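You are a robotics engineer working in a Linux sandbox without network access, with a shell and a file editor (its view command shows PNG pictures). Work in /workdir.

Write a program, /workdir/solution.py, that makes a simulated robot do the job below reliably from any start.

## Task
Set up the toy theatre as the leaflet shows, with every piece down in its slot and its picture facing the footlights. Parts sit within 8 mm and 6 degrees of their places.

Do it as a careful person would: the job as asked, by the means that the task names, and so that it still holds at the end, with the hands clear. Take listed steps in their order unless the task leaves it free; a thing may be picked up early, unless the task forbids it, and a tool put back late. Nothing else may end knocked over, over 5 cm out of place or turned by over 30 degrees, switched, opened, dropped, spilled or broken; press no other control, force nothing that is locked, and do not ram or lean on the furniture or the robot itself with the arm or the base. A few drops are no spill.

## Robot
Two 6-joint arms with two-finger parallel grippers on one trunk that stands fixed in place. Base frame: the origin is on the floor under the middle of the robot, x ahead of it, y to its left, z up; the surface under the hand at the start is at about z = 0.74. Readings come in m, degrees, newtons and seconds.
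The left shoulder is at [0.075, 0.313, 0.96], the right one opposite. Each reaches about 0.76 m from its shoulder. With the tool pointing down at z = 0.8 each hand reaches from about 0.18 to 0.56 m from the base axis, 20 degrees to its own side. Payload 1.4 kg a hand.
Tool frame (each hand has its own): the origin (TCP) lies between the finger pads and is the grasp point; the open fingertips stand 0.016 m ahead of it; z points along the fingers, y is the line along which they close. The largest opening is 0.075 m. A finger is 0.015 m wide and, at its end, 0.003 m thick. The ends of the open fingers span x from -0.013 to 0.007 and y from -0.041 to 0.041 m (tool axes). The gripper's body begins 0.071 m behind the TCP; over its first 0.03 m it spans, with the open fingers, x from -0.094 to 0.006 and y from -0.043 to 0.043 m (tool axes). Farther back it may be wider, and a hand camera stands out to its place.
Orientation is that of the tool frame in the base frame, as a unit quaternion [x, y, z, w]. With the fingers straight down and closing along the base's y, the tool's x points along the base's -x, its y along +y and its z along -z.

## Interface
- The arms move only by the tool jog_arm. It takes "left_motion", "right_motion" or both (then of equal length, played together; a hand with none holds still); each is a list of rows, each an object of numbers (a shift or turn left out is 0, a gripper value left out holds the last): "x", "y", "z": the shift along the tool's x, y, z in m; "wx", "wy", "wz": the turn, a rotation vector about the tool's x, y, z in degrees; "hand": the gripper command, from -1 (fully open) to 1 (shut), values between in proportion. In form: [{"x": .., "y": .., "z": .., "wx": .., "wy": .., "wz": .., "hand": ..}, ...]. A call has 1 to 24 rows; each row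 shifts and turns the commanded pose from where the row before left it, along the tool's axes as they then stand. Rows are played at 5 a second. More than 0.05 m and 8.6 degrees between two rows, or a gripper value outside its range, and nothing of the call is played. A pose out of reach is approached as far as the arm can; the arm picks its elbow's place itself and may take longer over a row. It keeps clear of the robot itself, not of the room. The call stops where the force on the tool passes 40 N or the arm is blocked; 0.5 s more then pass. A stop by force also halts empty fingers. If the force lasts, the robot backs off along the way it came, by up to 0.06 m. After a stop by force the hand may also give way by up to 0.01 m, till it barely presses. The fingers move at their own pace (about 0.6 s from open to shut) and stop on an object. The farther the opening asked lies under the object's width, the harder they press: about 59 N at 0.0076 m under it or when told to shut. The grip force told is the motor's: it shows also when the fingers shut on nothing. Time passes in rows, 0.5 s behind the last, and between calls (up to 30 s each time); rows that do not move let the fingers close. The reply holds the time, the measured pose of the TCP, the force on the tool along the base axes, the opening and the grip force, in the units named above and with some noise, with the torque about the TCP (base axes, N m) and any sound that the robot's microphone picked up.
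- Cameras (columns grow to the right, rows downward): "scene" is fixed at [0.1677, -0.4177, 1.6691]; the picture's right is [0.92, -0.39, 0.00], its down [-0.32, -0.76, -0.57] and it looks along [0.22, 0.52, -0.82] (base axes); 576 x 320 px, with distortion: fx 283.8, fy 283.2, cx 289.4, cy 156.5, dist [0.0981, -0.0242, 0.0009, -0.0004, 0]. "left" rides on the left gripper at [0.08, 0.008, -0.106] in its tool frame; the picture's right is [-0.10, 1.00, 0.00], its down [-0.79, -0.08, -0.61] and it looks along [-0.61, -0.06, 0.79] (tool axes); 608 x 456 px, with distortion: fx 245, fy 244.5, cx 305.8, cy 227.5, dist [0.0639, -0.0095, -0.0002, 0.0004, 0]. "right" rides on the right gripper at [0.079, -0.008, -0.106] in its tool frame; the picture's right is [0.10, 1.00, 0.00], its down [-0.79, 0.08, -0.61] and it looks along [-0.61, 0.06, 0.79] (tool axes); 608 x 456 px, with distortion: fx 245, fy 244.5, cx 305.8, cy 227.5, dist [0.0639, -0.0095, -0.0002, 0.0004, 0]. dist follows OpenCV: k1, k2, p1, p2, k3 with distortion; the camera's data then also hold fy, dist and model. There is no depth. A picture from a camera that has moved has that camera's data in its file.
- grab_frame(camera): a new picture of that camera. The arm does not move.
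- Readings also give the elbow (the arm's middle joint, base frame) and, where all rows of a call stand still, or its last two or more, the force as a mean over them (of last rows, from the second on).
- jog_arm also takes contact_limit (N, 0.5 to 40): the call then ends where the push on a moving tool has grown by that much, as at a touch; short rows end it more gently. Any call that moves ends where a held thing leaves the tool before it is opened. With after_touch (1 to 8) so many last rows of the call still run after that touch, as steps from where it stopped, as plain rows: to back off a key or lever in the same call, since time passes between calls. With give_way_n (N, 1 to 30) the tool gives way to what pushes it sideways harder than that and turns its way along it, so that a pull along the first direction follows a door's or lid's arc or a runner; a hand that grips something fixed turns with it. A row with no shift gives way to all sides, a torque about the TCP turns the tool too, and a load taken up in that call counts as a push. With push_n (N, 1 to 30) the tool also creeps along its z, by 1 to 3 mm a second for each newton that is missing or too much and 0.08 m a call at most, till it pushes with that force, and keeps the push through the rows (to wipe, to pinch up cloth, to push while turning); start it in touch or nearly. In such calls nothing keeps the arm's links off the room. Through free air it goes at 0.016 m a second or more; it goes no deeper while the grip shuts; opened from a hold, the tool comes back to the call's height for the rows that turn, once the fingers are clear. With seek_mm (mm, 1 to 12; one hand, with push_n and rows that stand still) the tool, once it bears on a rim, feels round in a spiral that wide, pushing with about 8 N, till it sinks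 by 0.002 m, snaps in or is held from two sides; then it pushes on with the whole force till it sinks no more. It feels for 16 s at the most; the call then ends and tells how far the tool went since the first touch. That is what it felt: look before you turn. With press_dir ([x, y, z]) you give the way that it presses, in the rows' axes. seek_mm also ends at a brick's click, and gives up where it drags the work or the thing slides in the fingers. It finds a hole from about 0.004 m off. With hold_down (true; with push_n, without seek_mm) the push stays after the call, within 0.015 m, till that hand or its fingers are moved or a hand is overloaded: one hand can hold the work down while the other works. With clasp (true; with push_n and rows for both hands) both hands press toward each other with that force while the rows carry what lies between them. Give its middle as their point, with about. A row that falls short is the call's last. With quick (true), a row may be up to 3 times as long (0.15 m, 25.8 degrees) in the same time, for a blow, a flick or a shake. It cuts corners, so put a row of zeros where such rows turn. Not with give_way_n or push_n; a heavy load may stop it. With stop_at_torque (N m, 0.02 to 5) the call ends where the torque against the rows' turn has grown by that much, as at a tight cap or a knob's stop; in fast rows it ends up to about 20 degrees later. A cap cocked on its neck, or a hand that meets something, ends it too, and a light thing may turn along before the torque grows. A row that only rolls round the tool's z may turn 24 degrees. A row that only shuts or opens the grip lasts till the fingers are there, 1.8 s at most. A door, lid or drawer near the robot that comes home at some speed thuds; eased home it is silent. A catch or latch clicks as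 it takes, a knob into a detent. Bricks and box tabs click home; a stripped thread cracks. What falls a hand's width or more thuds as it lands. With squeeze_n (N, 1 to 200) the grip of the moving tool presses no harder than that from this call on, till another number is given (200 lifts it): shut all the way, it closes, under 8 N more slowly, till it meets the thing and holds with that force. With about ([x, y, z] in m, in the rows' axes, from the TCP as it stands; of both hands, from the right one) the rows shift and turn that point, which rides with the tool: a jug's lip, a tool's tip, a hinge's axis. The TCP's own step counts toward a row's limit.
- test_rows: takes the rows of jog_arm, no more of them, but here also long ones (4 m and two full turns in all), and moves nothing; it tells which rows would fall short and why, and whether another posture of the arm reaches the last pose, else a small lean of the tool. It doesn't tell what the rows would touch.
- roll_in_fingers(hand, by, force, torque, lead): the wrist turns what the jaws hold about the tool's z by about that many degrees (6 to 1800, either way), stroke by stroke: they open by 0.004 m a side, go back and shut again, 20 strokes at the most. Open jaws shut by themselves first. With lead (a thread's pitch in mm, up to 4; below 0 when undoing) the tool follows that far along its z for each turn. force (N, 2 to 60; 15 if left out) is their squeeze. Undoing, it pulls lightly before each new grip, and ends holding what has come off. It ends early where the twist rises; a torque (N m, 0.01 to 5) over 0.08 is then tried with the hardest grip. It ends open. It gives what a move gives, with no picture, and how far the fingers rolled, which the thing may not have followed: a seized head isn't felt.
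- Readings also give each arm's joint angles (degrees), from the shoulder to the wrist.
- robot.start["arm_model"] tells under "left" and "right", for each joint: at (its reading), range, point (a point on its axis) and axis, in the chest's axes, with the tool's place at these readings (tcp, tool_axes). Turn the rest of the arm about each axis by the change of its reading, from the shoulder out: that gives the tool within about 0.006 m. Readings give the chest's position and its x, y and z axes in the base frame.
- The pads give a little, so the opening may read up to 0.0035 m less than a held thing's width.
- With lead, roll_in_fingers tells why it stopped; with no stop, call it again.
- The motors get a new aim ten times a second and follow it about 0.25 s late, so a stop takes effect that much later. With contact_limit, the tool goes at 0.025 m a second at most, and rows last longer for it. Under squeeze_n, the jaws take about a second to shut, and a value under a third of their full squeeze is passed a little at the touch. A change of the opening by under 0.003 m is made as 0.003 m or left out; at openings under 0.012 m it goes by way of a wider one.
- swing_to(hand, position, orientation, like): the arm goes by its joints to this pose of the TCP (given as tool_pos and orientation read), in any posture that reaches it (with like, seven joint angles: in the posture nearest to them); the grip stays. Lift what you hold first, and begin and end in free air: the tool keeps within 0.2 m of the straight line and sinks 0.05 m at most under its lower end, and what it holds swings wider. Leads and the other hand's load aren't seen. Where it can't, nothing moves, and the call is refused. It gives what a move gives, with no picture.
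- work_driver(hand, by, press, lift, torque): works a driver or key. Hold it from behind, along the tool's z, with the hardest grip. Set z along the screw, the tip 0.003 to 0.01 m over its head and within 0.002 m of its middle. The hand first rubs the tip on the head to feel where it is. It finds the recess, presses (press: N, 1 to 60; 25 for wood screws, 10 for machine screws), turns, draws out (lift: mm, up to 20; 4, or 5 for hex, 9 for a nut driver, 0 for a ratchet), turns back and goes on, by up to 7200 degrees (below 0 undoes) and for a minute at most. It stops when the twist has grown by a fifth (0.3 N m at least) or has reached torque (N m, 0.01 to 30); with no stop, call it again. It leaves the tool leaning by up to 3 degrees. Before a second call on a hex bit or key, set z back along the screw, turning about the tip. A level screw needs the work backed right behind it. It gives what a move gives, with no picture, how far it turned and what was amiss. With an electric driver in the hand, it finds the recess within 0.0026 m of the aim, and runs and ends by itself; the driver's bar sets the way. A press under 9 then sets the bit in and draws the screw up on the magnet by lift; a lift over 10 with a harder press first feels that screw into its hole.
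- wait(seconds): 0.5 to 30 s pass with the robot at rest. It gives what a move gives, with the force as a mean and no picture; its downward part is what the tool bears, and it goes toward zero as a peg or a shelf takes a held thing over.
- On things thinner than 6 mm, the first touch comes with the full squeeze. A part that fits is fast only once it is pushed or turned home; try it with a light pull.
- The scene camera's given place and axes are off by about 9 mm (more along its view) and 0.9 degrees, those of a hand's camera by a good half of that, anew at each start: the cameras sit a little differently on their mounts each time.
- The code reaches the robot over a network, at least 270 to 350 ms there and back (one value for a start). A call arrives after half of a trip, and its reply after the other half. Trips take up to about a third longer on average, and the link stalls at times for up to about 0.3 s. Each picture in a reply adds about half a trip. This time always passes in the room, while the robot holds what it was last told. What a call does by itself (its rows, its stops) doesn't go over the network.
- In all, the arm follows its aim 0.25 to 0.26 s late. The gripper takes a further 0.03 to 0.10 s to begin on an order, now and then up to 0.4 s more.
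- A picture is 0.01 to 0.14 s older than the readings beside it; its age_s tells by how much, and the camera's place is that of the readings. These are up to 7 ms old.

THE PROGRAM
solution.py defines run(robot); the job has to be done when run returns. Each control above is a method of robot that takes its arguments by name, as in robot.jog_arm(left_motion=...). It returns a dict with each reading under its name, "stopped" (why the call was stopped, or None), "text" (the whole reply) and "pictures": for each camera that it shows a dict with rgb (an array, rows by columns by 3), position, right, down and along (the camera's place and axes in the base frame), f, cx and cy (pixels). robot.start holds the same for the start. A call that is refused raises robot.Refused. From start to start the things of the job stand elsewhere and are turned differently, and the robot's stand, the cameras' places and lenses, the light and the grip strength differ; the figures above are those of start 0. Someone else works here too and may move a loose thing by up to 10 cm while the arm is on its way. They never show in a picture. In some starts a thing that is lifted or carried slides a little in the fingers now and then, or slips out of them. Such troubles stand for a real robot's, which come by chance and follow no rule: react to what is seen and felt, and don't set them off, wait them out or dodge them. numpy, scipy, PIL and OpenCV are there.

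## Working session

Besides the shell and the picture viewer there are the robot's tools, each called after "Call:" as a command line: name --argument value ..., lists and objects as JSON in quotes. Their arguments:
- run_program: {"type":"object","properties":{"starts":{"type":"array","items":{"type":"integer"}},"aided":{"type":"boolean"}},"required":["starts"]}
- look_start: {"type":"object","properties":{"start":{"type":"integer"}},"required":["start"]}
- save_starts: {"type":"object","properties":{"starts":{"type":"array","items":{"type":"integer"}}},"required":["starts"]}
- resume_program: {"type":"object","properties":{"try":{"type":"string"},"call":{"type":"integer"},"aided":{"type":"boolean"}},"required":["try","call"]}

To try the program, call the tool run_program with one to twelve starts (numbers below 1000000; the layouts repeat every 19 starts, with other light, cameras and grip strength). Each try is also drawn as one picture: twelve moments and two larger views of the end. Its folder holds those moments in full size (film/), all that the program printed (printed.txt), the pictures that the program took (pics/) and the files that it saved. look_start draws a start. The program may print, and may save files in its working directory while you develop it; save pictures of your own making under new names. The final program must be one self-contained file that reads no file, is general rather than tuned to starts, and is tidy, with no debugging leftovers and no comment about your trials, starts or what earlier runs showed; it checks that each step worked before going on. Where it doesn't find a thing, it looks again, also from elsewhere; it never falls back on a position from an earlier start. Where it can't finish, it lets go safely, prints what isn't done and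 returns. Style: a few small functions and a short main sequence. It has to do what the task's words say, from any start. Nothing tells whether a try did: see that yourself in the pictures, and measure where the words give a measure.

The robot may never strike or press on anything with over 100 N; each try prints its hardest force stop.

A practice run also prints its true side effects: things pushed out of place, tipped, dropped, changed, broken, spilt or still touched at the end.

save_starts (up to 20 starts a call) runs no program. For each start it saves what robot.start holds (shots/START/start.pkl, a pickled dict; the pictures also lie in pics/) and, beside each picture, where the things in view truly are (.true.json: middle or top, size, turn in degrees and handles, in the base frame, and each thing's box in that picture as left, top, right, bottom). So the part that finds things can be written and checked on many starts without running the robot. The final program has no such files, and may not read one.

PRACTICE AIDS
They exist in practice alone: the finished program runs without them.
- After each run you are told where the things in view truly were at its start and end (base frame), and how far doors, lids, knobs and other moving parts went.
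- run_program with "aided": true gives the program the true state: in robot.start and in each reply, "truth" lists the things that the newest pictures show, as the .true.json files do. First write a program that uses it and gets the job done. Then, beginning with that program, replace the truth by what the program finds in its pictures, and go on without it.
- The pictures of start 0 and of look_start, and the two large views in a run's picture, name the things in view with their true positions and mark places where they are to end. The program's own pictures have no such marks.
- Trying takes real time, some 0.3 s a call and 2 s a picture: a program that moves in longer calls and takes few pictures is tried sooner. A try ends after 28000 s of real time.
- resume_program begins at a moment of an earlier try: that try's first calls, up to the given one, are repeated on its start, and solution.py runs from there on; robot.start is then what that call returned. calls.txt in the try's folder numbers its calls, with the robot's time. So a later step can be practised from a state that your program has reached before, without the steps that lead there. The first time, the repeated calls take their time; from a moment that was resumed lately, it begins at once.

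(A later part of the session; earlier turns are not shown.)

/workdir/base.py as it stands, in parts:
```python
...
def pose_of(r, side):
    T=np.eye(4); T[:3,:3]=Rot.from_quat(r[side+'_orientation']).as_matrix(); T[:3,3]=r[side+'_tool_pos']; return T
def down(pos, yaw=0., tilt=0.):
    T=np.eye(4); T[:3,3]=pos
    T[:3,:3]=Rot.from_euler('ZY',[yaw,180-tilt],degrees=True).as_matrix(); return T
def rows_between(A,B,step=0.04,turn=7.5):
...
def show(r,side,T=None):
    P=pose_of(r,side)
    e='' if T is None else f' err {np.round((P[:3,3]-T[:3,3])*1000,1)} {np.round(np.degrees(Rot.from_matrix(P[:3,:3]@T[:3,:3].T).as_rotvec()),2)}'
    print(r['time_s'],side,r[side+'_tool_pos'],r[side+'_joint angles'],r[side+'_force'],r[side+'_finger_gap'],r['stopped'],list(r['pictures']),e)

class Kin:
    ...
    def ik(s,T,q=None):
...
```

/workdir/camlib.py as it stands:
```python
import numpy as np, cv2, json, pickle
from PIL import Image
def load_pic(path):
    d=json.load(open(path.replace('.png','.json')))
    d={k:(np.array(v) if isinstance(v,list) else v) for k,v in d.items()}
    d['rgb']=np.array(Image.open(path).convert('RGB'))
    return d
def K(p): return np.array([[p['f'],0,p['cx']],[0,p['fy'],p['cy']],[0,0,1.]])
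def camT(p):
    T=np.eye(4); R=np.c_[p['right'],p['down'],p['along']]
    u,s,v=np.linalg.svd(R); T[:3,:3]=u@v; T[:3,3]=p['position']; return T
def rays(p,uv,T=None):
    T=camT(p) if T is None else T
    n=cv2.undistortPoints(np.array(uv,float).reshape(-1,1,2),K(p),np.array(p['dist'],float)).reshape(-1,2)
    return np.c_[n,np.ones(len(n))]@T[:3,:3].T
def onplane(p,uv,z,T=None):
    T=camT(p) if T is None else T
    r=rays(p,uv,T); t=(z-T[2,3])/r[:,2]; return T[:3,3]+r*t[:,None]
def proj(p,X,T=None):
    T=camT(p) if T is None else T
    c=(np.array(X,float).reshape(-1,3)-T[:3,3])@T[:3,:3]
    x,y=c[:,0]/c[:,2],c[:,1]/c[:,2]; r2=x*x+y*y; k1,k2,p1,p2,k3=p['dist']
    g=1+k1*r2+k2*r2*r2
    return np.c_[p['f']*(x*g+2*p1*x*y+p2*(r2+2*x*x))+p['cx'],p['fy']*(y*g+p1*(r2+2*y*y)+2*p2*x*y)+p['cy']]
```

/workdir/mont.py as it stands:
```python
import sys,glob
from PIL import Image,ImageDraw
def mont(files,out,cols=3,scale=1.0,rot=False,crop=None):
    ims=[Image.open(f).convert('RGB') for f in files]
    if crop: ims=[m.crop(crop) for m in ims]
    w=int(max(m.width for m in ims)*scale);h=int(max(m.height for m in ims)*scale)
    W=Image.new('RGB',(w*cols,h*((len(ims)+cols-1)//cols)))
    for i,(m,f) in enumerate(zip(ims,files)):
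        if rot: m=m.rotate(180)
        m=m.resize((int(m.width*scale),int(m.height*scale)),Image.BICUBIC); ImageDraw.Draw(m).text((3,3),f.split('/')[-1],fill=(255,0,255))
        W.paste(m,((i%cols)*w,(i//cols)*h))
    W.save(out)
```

View /workdir/tmp/a.png

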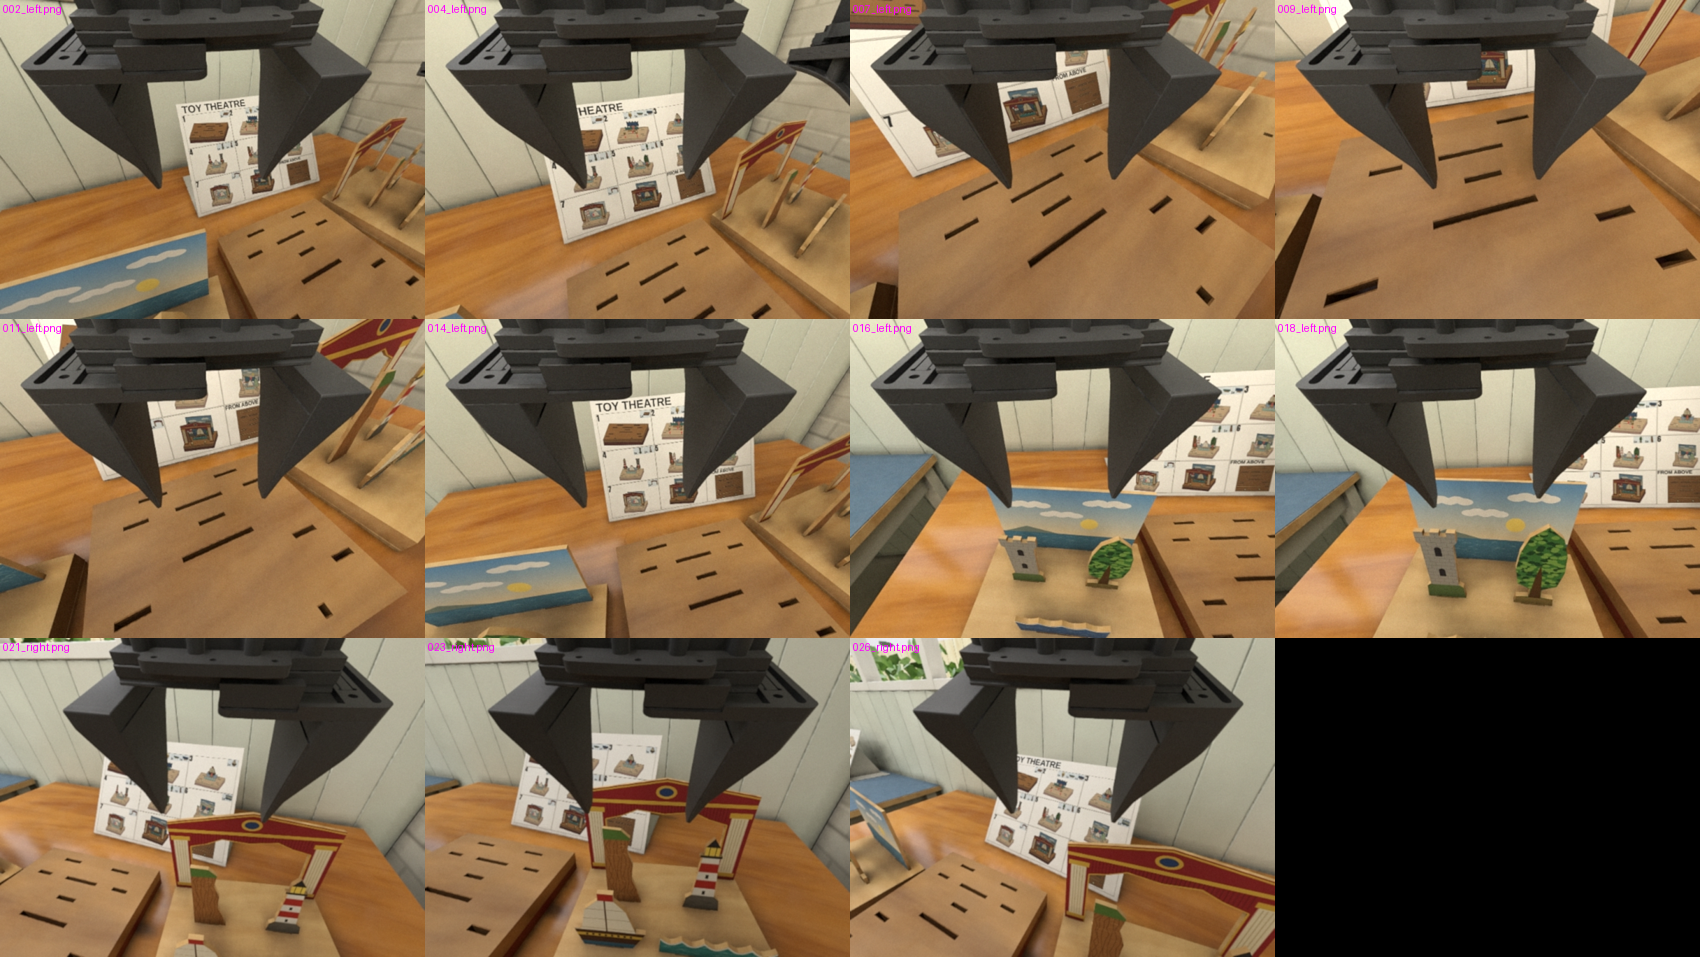

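View /workdir/tmp/b.png

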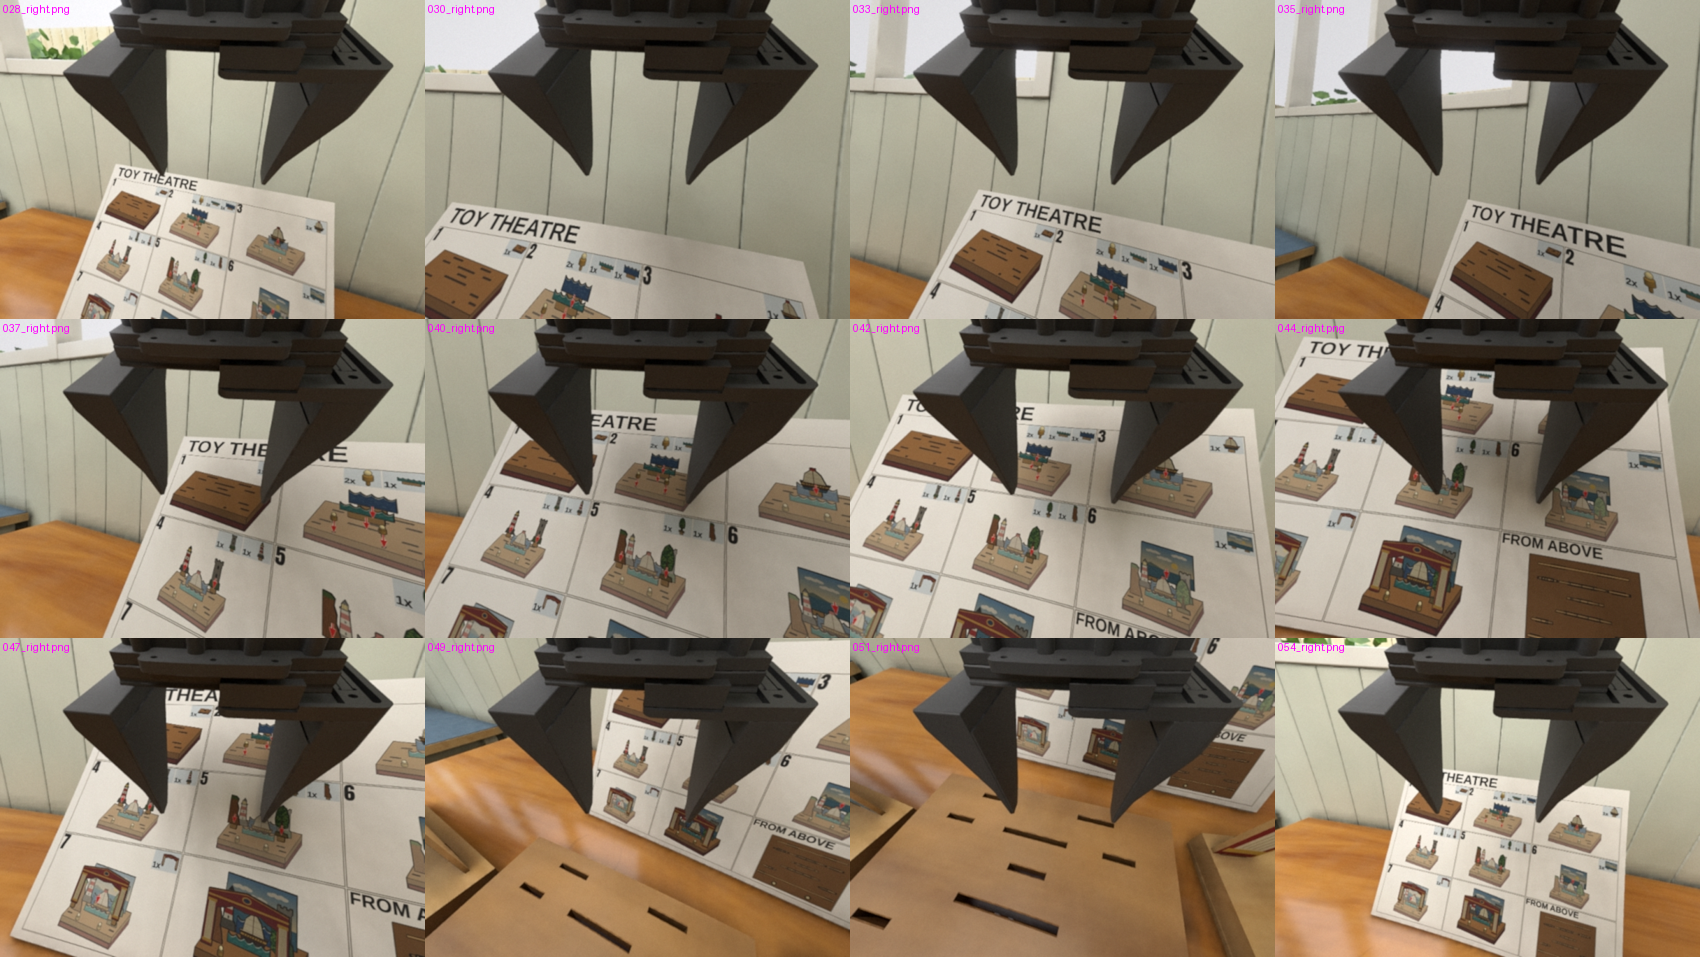

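```bash
cd /workdir; python3 - <<'E'
from PIL import Image
d='runs/004_start13/pics/'
def c(f,box,s): 
    m=Image.open(d+f).rotate(180).crop(box); return m.resize((int(m.width*s),int(m.height*s)),Image.LANCZOS)
W=Image.new('RGB',(1800,1300))
W.paste(c('037_right.png',(200,200,608,456),2.2),(0,0))
W.paste(c('040_right.png',(60,230,400,440),2.6),(900,0))
W.paste(c('044_right.png',(90,270,608,456),3.4),(0,600))
W.save('tmp/a.png')
E
```

```text
(no output)
```

View /workdir/tmp/a.png

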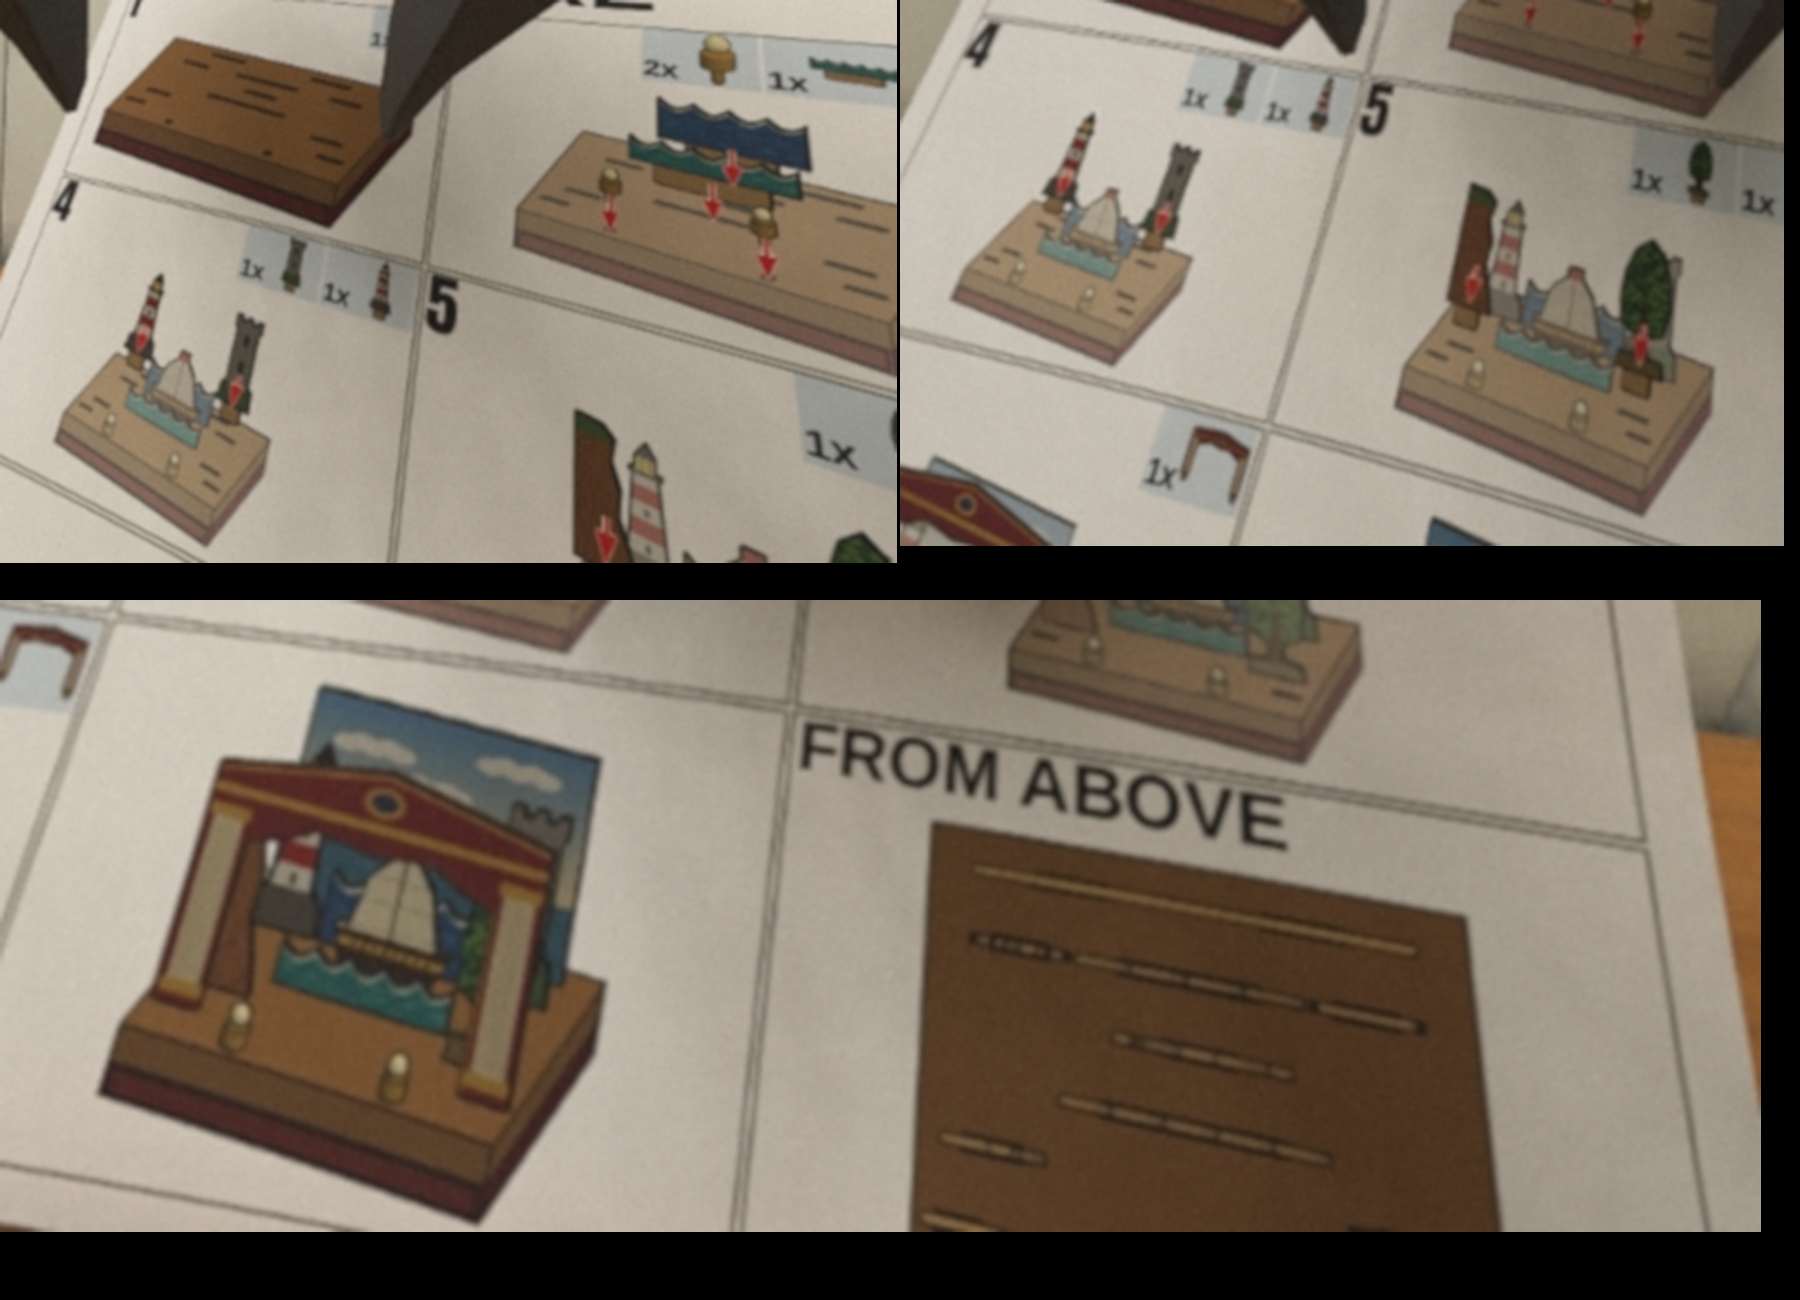

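```bash
cd /workdir; python3 - <<'E'
from camlib import *
out=[]
for s in range(19):
    p=load_pic(f'shots/{s}/pics/000_scene.png')
    t=json.load(open(f'shots/{s}/pics/000_scene.true.json'))['things']
    st=[x for x in t if x['name']=='theatre stage'][0]['centre']
    c=np.array([st[0]+0.30,st[1]-0.03,0.873])
    u,v=np.meshgrid(np.linspace(0.33,-0.33,400),np.linspace(0.17,-0.17,220))
    X=c+u[...,None]*[0,1,0]+v[...,None]*np.array([0.45,0,0.89])
    uv=proj(p,X.reshape(-1,3)).reshape(220,400,2).astype(np.float32)
    out.append(cv2.remap(p['rgb'],uv[...,0],uv[...,1],cv2.INTER_CUBIC))
out.append(out[0]*0)
Image.fromarray(np.vstack([np.hstack(out[i:i+4]) for i in range(0,20,4)])).save('tmp/a.png')
E
```

```text
(no output)
```

View /workdir/tmp/a.png

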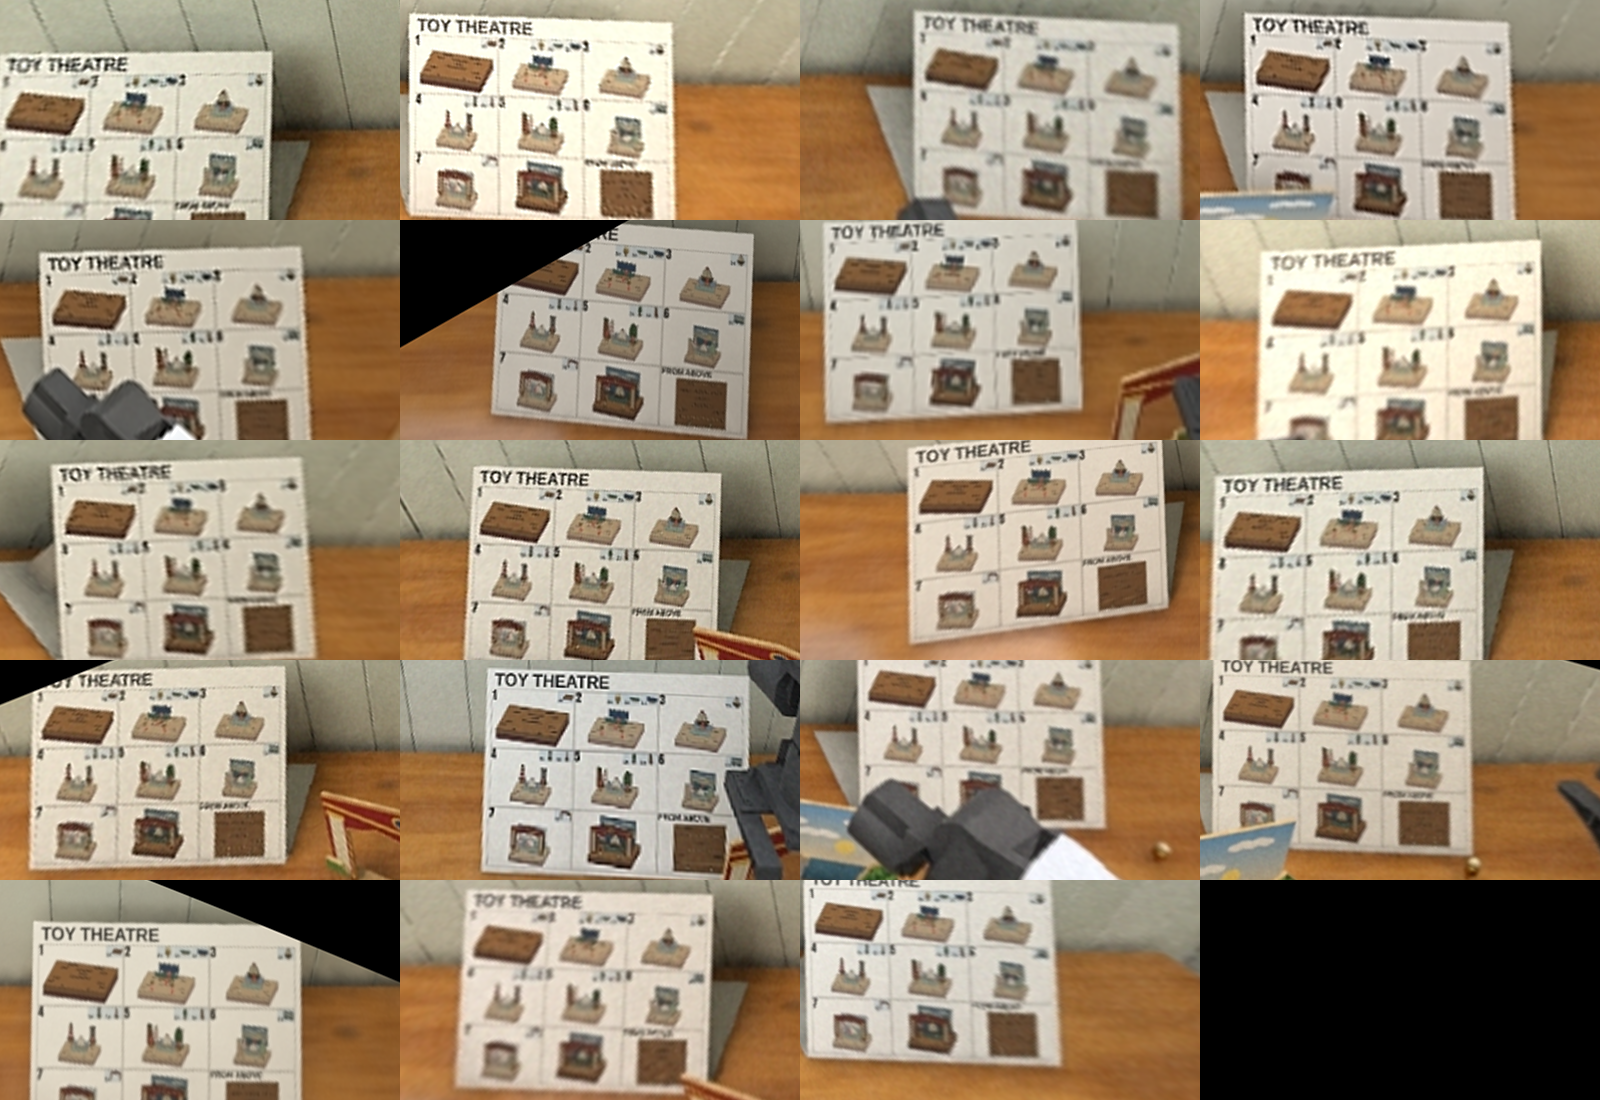

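```bash
cd /workdir; cat >> camlib.py <<'E'
def frame(x,y,z,yaw):
    T=np.eye(4); c,s=np.cos(np.radians(yaw)),np.sin(np.radians(yaw)); T[:2,:2]=[[c,-s],[s,c]]; T[:3,3]=x,y,z; return T
def rectify(p,F,xr,yr,res=0.0005,T=None,plane='xy',off=0.):
    u,v=np.meshgrid(np.arange(xr[0],xr[1],res),np.arange(yr[1],yr[0],-res))
    L=np.stack([u,v,0*u+off] if plane=='xy' else [u,0*u+off,v],-1).reshape(-1,3)
    uv=proj(p,L@F[:3,:3].T+F[:3,3],T).reshape(*u.shape,2).astype(np.float32)
    return cv2.remap(p['rgb'],uv[...,0],uv[...,1],cv2.INTER_CUBIC)
E
python3 - <<'E'
from camlib import *
F=frame(0.347,-0.036,0.788,-89)
out=[]
for f in ['000_scene','004_left','007_left','009_left','011_left','014_left','051_right','021_right','026_right']:
    p=load_pic(f'runs/004_start13/pics/{f}.png'); m=rectify(p,F,(-.16,.16),(-.14,.14),0.0006)
    for x in np.arange(-.14,.141,.02):
        for y in np.arange(-.12,.121,.02): cv2.circle(m,(round((x+.16)/.0006),round((.14-y)/.0006)),1,(0,255,255),-1)
    out.append(m)
Image.fromarray(np.vstack([np.hstack(out[i:i+3]) for i in range(0,9,3)])).save('tmp/a.png')
E
```

```text
(no output)
```

View /workdir/tmp/a.png

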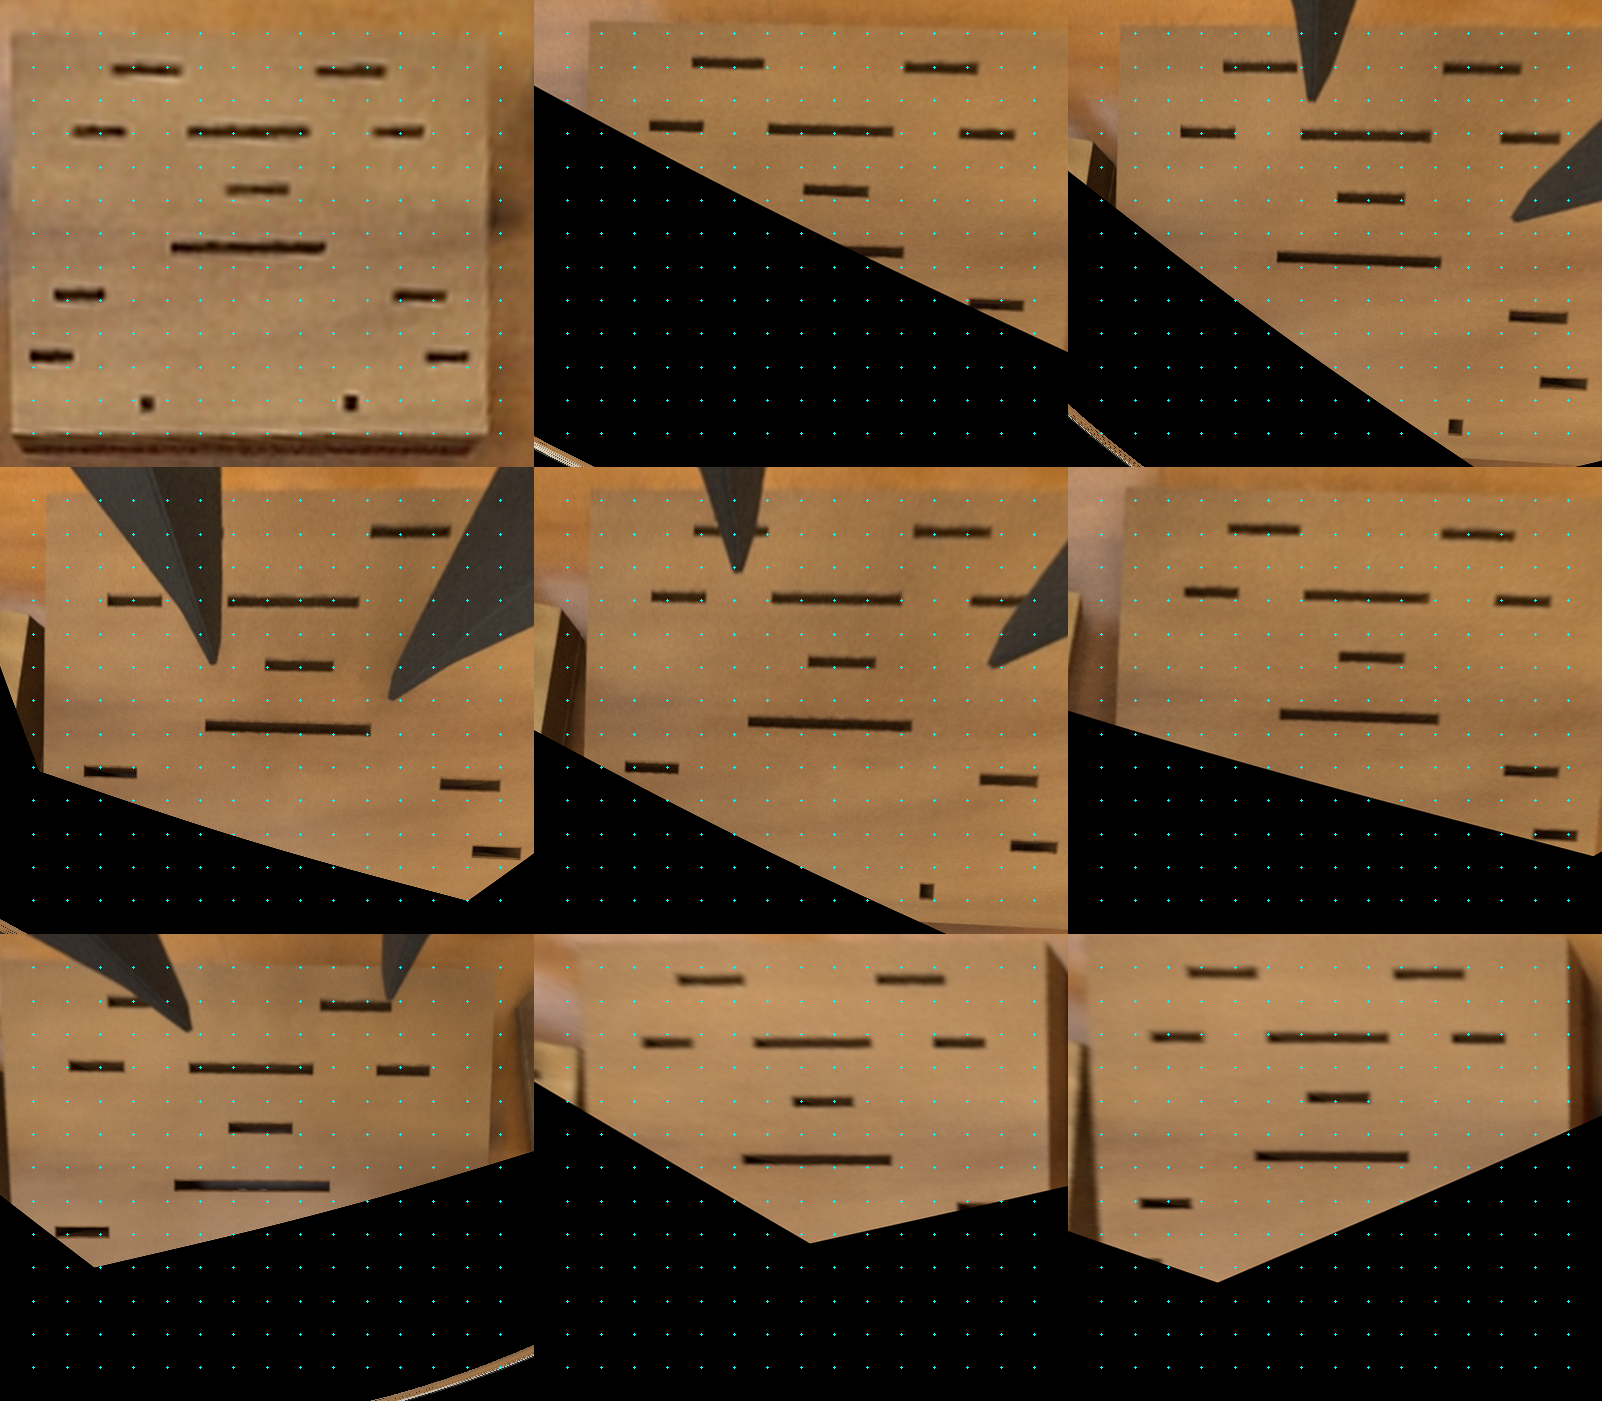

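```bash
cd /workdir; cat > ba_stage.py <<'E'
from camlib import *
from scipy.optimize import least_squares
from scipy.ndimage import map_coordinates
from scipy.spatial.transform import Rotation as Rot
import glob
def slots(g):
    bx,by,bl,rx,ry,wl,ul,sx,sy,sl,ty,tl,fx,fy,ax,ay,al,lx,ly,ls,w=g
    return np.array([(-bx,by,bl,w),(bx,by,bl,w),(-rx,ry,wl,w),(rx,ry,wl,w),(0,ry,ul,w),(sx,sy,sl,w),(0,ty,tl,w),(-fx,fy,wl,w),(fx,fy,wl,w),(-ax,ay,al,w),(ax,ay,al,w),(-lx,ly,ls,ls),(lx,ly,ls,ls)])/1000
g0=np.array([60.6,95.3,41,88.5,59.5,31,72,5,25.5,37,-8,91,100,-36,117,-72,25,60,-99,8,6.])
def samples(g,S0=slots(g0)):
    P=[];N=[]
    for (x,y,l,w),(_,_,l0,_) in zip(slots(g),S0):
        for t in np.linspace(-1,1,max(2,int(l0/0.004)))*(0.5-0.002/l0):
            for s in(-1,1): P.append((x+t*l,y+s*w/2,0));N.append((0,s,0))
        for t in (-0.15,0.15):
            for s in(-1,1): P.append((x+s*l/2,y+t*w,0));N.append((s,0,0))
    return np.array(P),np.array(N,float)
def dT(v):
    T=np.eye(4);T[:3,:3]=Rot.from_rotvec(v[3:]).as_matrix();T[:3,3]=v[:3];return T
def blobs(p):
    r=p['rgb'][...,0].astype(np.float32); r=cv2.GaussianBlur(r,(0,0),0.7)
    bg=cv2.morphologyEx(r,cv2.MORPH_CLOSE,np.ones((21,21)))
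    n,l,st,c=cv2.connectedComponentsWithStats((r<0.6*bg).astype(np.uint8))
    return c[1:][(st[1:,4]>2)&(st[1:,4]<2000)]
def init(p,T):
    c=blobs(p); C=np.c_[slots(g0)[:,:2],np.zeros(13)]
    w=onplane(p,c,0,T)[:,:2]; best=(0,)
    for a in np.radians(np.arange(-4,4.1,1)):
      for sc in (0.94,0.97,1,1.03,1.06,1.1):
        M=sc*C[:,:2]@np.array([[np.cos(a),np.sin(a)],[-np.sin(a),np.cos(a)]])
        for d in (w[:,None]-M[None]).reshape(-1,2):
            if np.hypot(*d)>0.05: continue
            D=np.linalg.norm(w[:,None]-M-d,axis=2); s=np.exp(-(D.min(0)/0.004)**2).sum()
            if s>best[0]: best=(s,D.argmin(0),D.min(0)<0.006)
    if best[0]<4.5: return None
    _,i,ok=best
    f=lambda v:np.r_[(proj(p,C[ok],T@dT(v))-c[i[ok]]).ravel(),v/[.02,.02,.02,.05,.05,.05]]
    return T@dT(least_squares(f,np.zeros(6),loss='soft_l1').x)
def measure(p,T,g,R=2.5):
    P,N=samples(g); u=proj(p,P,T); t=proj(p,P+np.cross(N,[0,0,1])*1e-4,T)-u; n=np.c_[t[:,1],-t[:,0]]; n/=np.linalg.norm(n,axis=1)[:,None]
    n*=np.sign(((proj(p,P+N*1e-4,T)-u)*n).sum(1))[:,None]
    s=np.arange(-R-.5,R+.6,.25); q=u[:,None]+n[:,None]*s[:,None]
    I=map_coordinates(cv2.GaussianBlur(p['rgb'].astype(np.float32)@np.float32([.5,.4,.1]),(0,0),0.5),[q[...,1],q[...,0]],order=3,cval=np.nan)
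    G=I[:,4:]-I[:,:-4]; k=np.nan_to_num(G).argmax(1); m=G[np.arange(len(k)),k]
    Wt=np.clip(np.nan_to_num(G)-0.6*m[:,None],0,None); d=(Wt*s[2:-2]).sum(1)/(Wt.sum(1)+1e-9)
    ok=(m>12)&(k>1)&(k<G.shape[1]-2)&np.isfinite(I).all(1)
    return u+n*d[:,None],n,ok
if __name__=='__main__':
    F=frame(0.347,-0.036,0.788,-89); V=[]
    for f in sorted(glob.glob('runs/004_start13/pics/*.png')):
        p=load_pic(f); T0=np.linalg.inv(F)@camT(p); T=init(p,T0)
        if T is not None and np.linalg.norm(T[:3,3])<0.45: V.append([f,p,T0,T])
    g=g0.copy()
    for it in range(4):
        M=[measure(p,T,g) for f,p,T0,T in V]
        def fun(x):
            P,N=samples(x[:21]); r=[(x[[17,18,0,1]]-[60,-99,60,95.5])*[0,5,10,5],[(x[17]-x[0])*0]]
            for i,((f,p,T0,T),(u,n,ok)) in enumerate(zip(V,M)): r.append((((proj(p,P,T@dT(x[21+6*i:27+6*i]/1000))-u)*n).sum(1))[ok])
            return np.concatenate(r)
        s=least_squares(fun,np.r_[g,np.zeros(6*len(V))],loss='soft_l1',f_scale=0.2,max_nfev=15); g=s.x[:21]
        for i,v in enumerate(V): v[3]=v[3]@dT(s.x[21+6*i:27+6*i]/1000)
        print(np.median(abs(s.fun)),dict(zip('bx,by,bl,rx,ry,wl,ul,sx,sy,sl,ty,tl,fx,fy,ax,ay,al,lx,ly,ls,w'.split(','),np.round(g,2).tolist())))
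    for (f,p,T0,T),m in zip(V,M):
        A=F@T0;B=F@T; print(f[-13:],m[2].sum(),np.round((B-A)[:3,3]*1000,1),np.round(np.degrees(Rot.from_matrix(B[:3,:3]@A[:3,:3].T).as_rotvec()),2))
    pickle.dump([(f,T) for f,p,T0,T in V],open('tmp/v13.pkl','wb'))
E
python3 ba_stage.py
```

```text
0.12250333057588625 {'bx': 60.0, 'by': 95.64, 'bl': 40.9, 'rx': 87.87, 'ry': 59.72, 'wl': 30.9, 'ul': 70.92, 'sx': 5.05, 'sy': 25.86, 'sl': 36.89, 'ty': -7.98, 'tl': 90.88, 'fx': 99.65, 'fy': -35.71, 'ax': 115.98, 'ay': -71.42, 'al': 24.84, 'lx': 59.76, 'ly': -99.03, 'ls': 7.69, 'w': 5.52}
0.12266837072007414 {'bx': 59.99, 'by': 95.52, 'bl': 41.01, 'rx': 87.88, 'ry': 59.67, 'wl': 31.0, 'ul': 70.89, 'sx': 5.05, 'sy': 25.85, 'sl': 36.91, 'ty': -7.96, 'tl': 90.89, 'fx': 99.8, 'fy': -35.71, 'ax': 116.23, 'ay': -71.42, 'al': 24.87, 'lx': 59.91, 'ly': -99.02, 'ls': 7.69, 'w': 5.5}
0.12269833258531888 {'bx': 59.99, 'by': 95.51, 'bl': 41.01, 'rx': 87.88, 'ry': 59.67, 'wl': 31.0, 'ul': 70.9, 'sx': 5.05, 'sy': 25.85, 'sl': 36.92, 'ty': -7.95, 'tl': 90.89, 'fx': 99.83, 'fy': -35.71, 'ax': 116.25, 'ay': -71.42, 'al': 24.87, 'lx': 59.94, 'ly': -99.01, 'ls': 7.69, 'w': 5.5}
0.12211528852872891 {'bx': 59.99, 'by': 95.51, 'bl': 41.01, 'rx': 87.88, 'ry': 59.68, 'wl': 31.0, 'ul': 70.9, 'sx': 5.04, 'sy': 25.85, 'sl': 36.92, 'ty': -7.95, 'tl': 90.89, 'fx': 99.84, 'fy': -35.71, 'ax': 116.27, 'ay': -71.41, 'al': 24.87, 'lx': 59.95, 'ly': -99.01, 'ls': 7.69, 'w': 5.5}
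000_right.png 270 [11.3 -2.7 -5. ] [0.88 3.11 0.15]
/002_left.png 233 [15.  -4.  -3.4] [0.31 3.5  2.29]
/004_left.png 174 [17.  -1.8 -5.4] [1.69 3.01 2.26]
/007_left.png 236 [17.   0.4 -7.8] [2.54 2.5  2.77]
/009_left.png 206 [18.   1.8 -9.5] [2.58 2.2  2.48]
/011_left.png 241 [18.7  1.1 -8. ] [2.48 2.6  2.69]
/014_left.png 226 [16.5 -1.9 -5.9] [1.3  3.02 2.23]
023_right.png 208 [10.5  5.6 -6.8] [1.81 2.83 0.78]
026_right.png 212 [ 9.  -0.3 -5.9] [0.64 3.23 0.59]
```

```bash
cd /workdir; cat > explore2.py <<'E'
def cam_pose(side,cam,target,up=20):
    d=np.array(target)-cam
    yaw=np.degrees(np.arctan2(d[1],d[0])); pitch=np.degrees(np.arctan2(np.hypot(d[0],d[1]),-d[2]))
    T=down([0,0,0],yaw,pitch-up)
    T[:3,3]=np.array(cam)-T[:3,:3]@np.array([0.08,0.008 if side=='left' else -0.008,-0.106]); return T
L=lambda c,t,u=20:('left',cam_pose('left',np.array(c),t,u),['left'],None)
R=lambda c,t,u=20:('right',cam_pose('right',np.array(c),t,u),['right'],None)
SEQ=[L([0.19,0.29,1.02],[0.33,0.28,0.82]),
L([0.19,0.28,0.97],[0.33,0.28,0.80],15),
L([0.17,0.28,0.93],[0.33,0.28,0.82],15),
L([0.17,0.33,0.95],[0.35,0.33,0.84],15),
L([0.17,0.22,0.95],[0.35,0.22,0.84],15),
L([0.19,0.27,1.05],[0.40,0.27,0.85],15),
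L([0.19,0.27,1.1],[0.35,0.27,0.8],20),
R([0.24,-0.39,1.08],[0.42,-0.36,0.82]),
R([0.24,-0.40,1.00],[0.42,-0.36,0.82],15),
R([0.23,-0.40,0.94],[0.42,-0.37,0.84],15),
R([0.24,-0.45,0.92],[0.42,-0.43,0.82],15),
R([0.22,-0.33,0.92],[0.40,-0.30,0.83],15),
R([0.24,-0.40,1.02],[0.48,-0.35,0.89],15),
R([0.20,-0.36,1.05],[0.27,-0.35,0.75],20),
R([0.15,-0.355,0.93],[0.217,-0.355,0.76],20),
R([0.15,-0.355,0.885],[0.217,-0.355,0.76],22),
R([0.15,-0.355,1.0],[0.217,-0.355,0.76],22),
R([0.22,-0.26,1.08],[0.36,0.06,1.0],15),
('left',down([0.33,0.2,1.0],-30,0),[],None),
('left',down([0.33,0.03,0.93],-25,0),['right','left','scene'],None),
('left',down([0.33,0.03,0.93],-25,0),['right','left','scene'],0.4),
('left',down([0.33,0.03,0.93],-25,0),['right','left','scene'],1),
('left',down([0.33,0.03,0.93],-110,0),['right','left','scene'],1),
('left',down([0.33,0.03,0.93],-110,0),['right','left','scene'],-1),
('left',down([0.33,0.03,0.93],65,0),['right','left','scene'],-1),
]
def run(robot):
    log=[]
    cmd={s:pose_of(robot.start,s) for s in ('left','right')}
    for s,T,cams,h in SEQ:
        rows=rows_between(cmd[s],T)
        if h is not None: rows[-1]['hand']=h; rows+=[{}]*3
        for i in range(0,len(rows),24):
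            r=robot.jog_arm(**{s+'_motion':rows[i:i+24]})
        cmd[s]=T
        if 'out of reach' in r['text'] or r['stopped']: show(r,s,T); cmd[s]=pose_of(r,s)
        for c in cams: r['pictures'].update(robot.grab_frame(camera=c)['pictures'])
        log.append(r)
    pickle.dump(log,open('log.pkl','wb'))
E
cat base.py explore2.py > solution.py; python3 - <<'E'
from solution import *
st=pickle.load(open('shots/13/start.pkl','rb'))
for s,T,c,h in SEQ:
    q,m=Kin(st,s).ik(T); print(s,np.round(T[:3,3],3),np.round(q),round(m))
E
```

```text
left [0.294 0.275 0.938] [  6. -12. 124.  53.  91.   2.] 35
left [0.307 0.272 0.907] [  7. -16. 136.  36.  93.   7.] 39
left [0.3   0.272 0.901] [ 10. -33. 152.  20.  96.   7.] 23
left [0.301 0.322 0.928] [ -8. -37. 150.  25.  85.  -6.] 25
left [0.301 0.212 0.928] [ 29. -30. 146.  25. 110.  22.] 29
left [0.314 0.262 1.001] [ 11. -23. 120.  51.  95.   9.] 37
left [0.284 0.262 1.006] [  9.  -7. 105.  75.  91.   9.] 13
right [ 0.342 -0.365  0.998] [-13.  -0. 100.  66.  84. -22.] 22
right [ 0.358 -0.366  0.95 ] [-17.  -9. 122.  40.  76. -26.] 48
right [ 0.359 -0.371  0.927] [-23. -18. 142.  14.  67. -22.] 33
right [ 0.37  -0.427  0.904] [-32.  -7. 137.  10.  64. -29.] 38
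right [ 0.349 -0.3    0.91 ] [ -5. -25. 151.   6.  79.  -9.] 24
right [ 0.368 -0.365  1.006] [-21. -20. 124.  34.  67. -24.] 51
right [ 0.265 -0.343  0.935] [ -7.   3. 114.  70.  92. -15.] 18
right [ 0.233 -0.347  0.826] [-12.  -0. 143.  36.  90. -12.] 32
right [ 0.241 -0.347  0.788] [-13.   4. 149.  21.  89. -13.] 26
right [ 0.218 -0.347  0.886] [-12.  -4. 132.  58.  91. -12.] 30
right [ 0.265 -0.137  1.101] [ 17. -35. 118.  46.  48. -29.] 42
left [0.33 0.2  1.  ] [22. 13. 85. 82. 90. -8.] 6
left [0.33 0.03 0.93] [43. 35. 70. 75. 90. 18.] 13
left [0.33 0.03 0.93] [43. 35. 70. 75. 90. 18.] 13
left [0.33 0.03 0.93] [43. 35. 70. 75. 90. 18.] 13
left [0.33 0.03 0.93] [ 51.  30.  78.  72.  90. -59.] 16
left [0.33 0.03 0.93] [ 51.  30.  78.  72.  90. -59.] 16
left [0.33 0.03 0.93] [ 39.  22.  90.  68.  90. 104.] 14
```

```bash
cd /workdir; sed -i "s/0.15,-0.355,0.885/0.15,-0.355,0.905/; s/L(\[0.17,0.28,0.93\]/L([0.16,0.28,0.93]/" explore2.py; cat base.py explore2.py > solution.py
```

```text
(no output)
```

Call:
run_program --starts '[13]'

```text
start 13: the program ran to its end; ended at 69 s after 62 calls; force stops 0; side effects: none; picture: runs/005_start13/film.png
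truly, at the start (base frame, m): theatre stage middle [0.347, -0.036, 0.764], turned -89.0 degrees; blue wave cutout middle [0.285, 0.284, 0.786], turned -97.0 degrees; ship cutout middle [0.349, -0.308, 0.81], turned -79.0 degrees; teal wave cutout middle [0.373, -0.434, 0.775], turned -79.0 degrees; lighthouse cutout middle [0.432, -0.423, 0.829], turned -79.0 degrees; castle cutout middle [0.352, 0.336, 0.826], turned -97.0 degrees; tree cutout middle [0.337, 0.217, 0.834], turned -97.0 degrees; cliff cutout middle [0.409, -0.305, 0.832], turned -79.0 degrees; sky backdrop middle [0.404, 0.269, 0.841], turned -97.0 degrees; theatre arch middle [0.48, -0.353, 0.858], turned -79.0 degrees; brass footlight middle [0.203, 0.364, 0.76], turned 157.0 degrees; brass footlight middle [0.217, -0.355, 0.76], turned 63.0 degrees; scenery holder middle [0.315, 0.28, 0.756], turned -97.0 degrees; scenery holder middle [0.391, -0.37, 0.756], turned -79.0 degrees; leaflet middle [0.651, -0.099, 0.873], turned -92.0 degrees
truly, at the end (base frame, m): theatre stage middle [0.347, -0.036, 0.764], turned -89.0 degrees; blue wave cutout middle [0.285, 0.284, 0.786], turned -97.0 degrees; ship cutout middle [0.349, -0.308, 0.81], turned -79.0 degrees; teal wave cutout middle [0.373, -0.434, 0.775], turned -79.0 degrees; lighthouse cutout middle [0.432, -0.423, 0.829], turned -79.0 degrees; castle cutout middle [0.352, 0.336, 0.826], turned -97.0 degrees; tree cutout middle [0.337, 0.217, 0.834], turned -97.0 degrees; sky backdrop middle [0.404, 0.269, 0.841], turned -97.0 degrees; theatre arch middle [0.48, -0.353, 0.858], turned -79.0 degrees; brass footlight middle [0.203, 0.364, 0.76], turned 157.0 degrees; brass footlight middle [0.217, -0.355, 0.76], turned 63.0 degrees;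 scenery holder middle [0.315, 0.28, 0.756], turned -97.0 degrees; leaflet middle [0.651, -0.099, 0.873], turned -92.0 degrees; scenery holder middle [0.391, -0.37, 0.756], turned -79.0 degrees
```

```bash
cd /workdir; python3 - <<'E'
from mont import *
fs=sorted(glob.glob('runs/005_start13/pics/0*.png'))[3:]
mont(fs[:16],'tmp/a.png',4,0.7,True); mont([f for f in fs[18:] if 'scene' not in f],'tmp/b.png',4,0.7,True)
E
```

```text
(no output)
```

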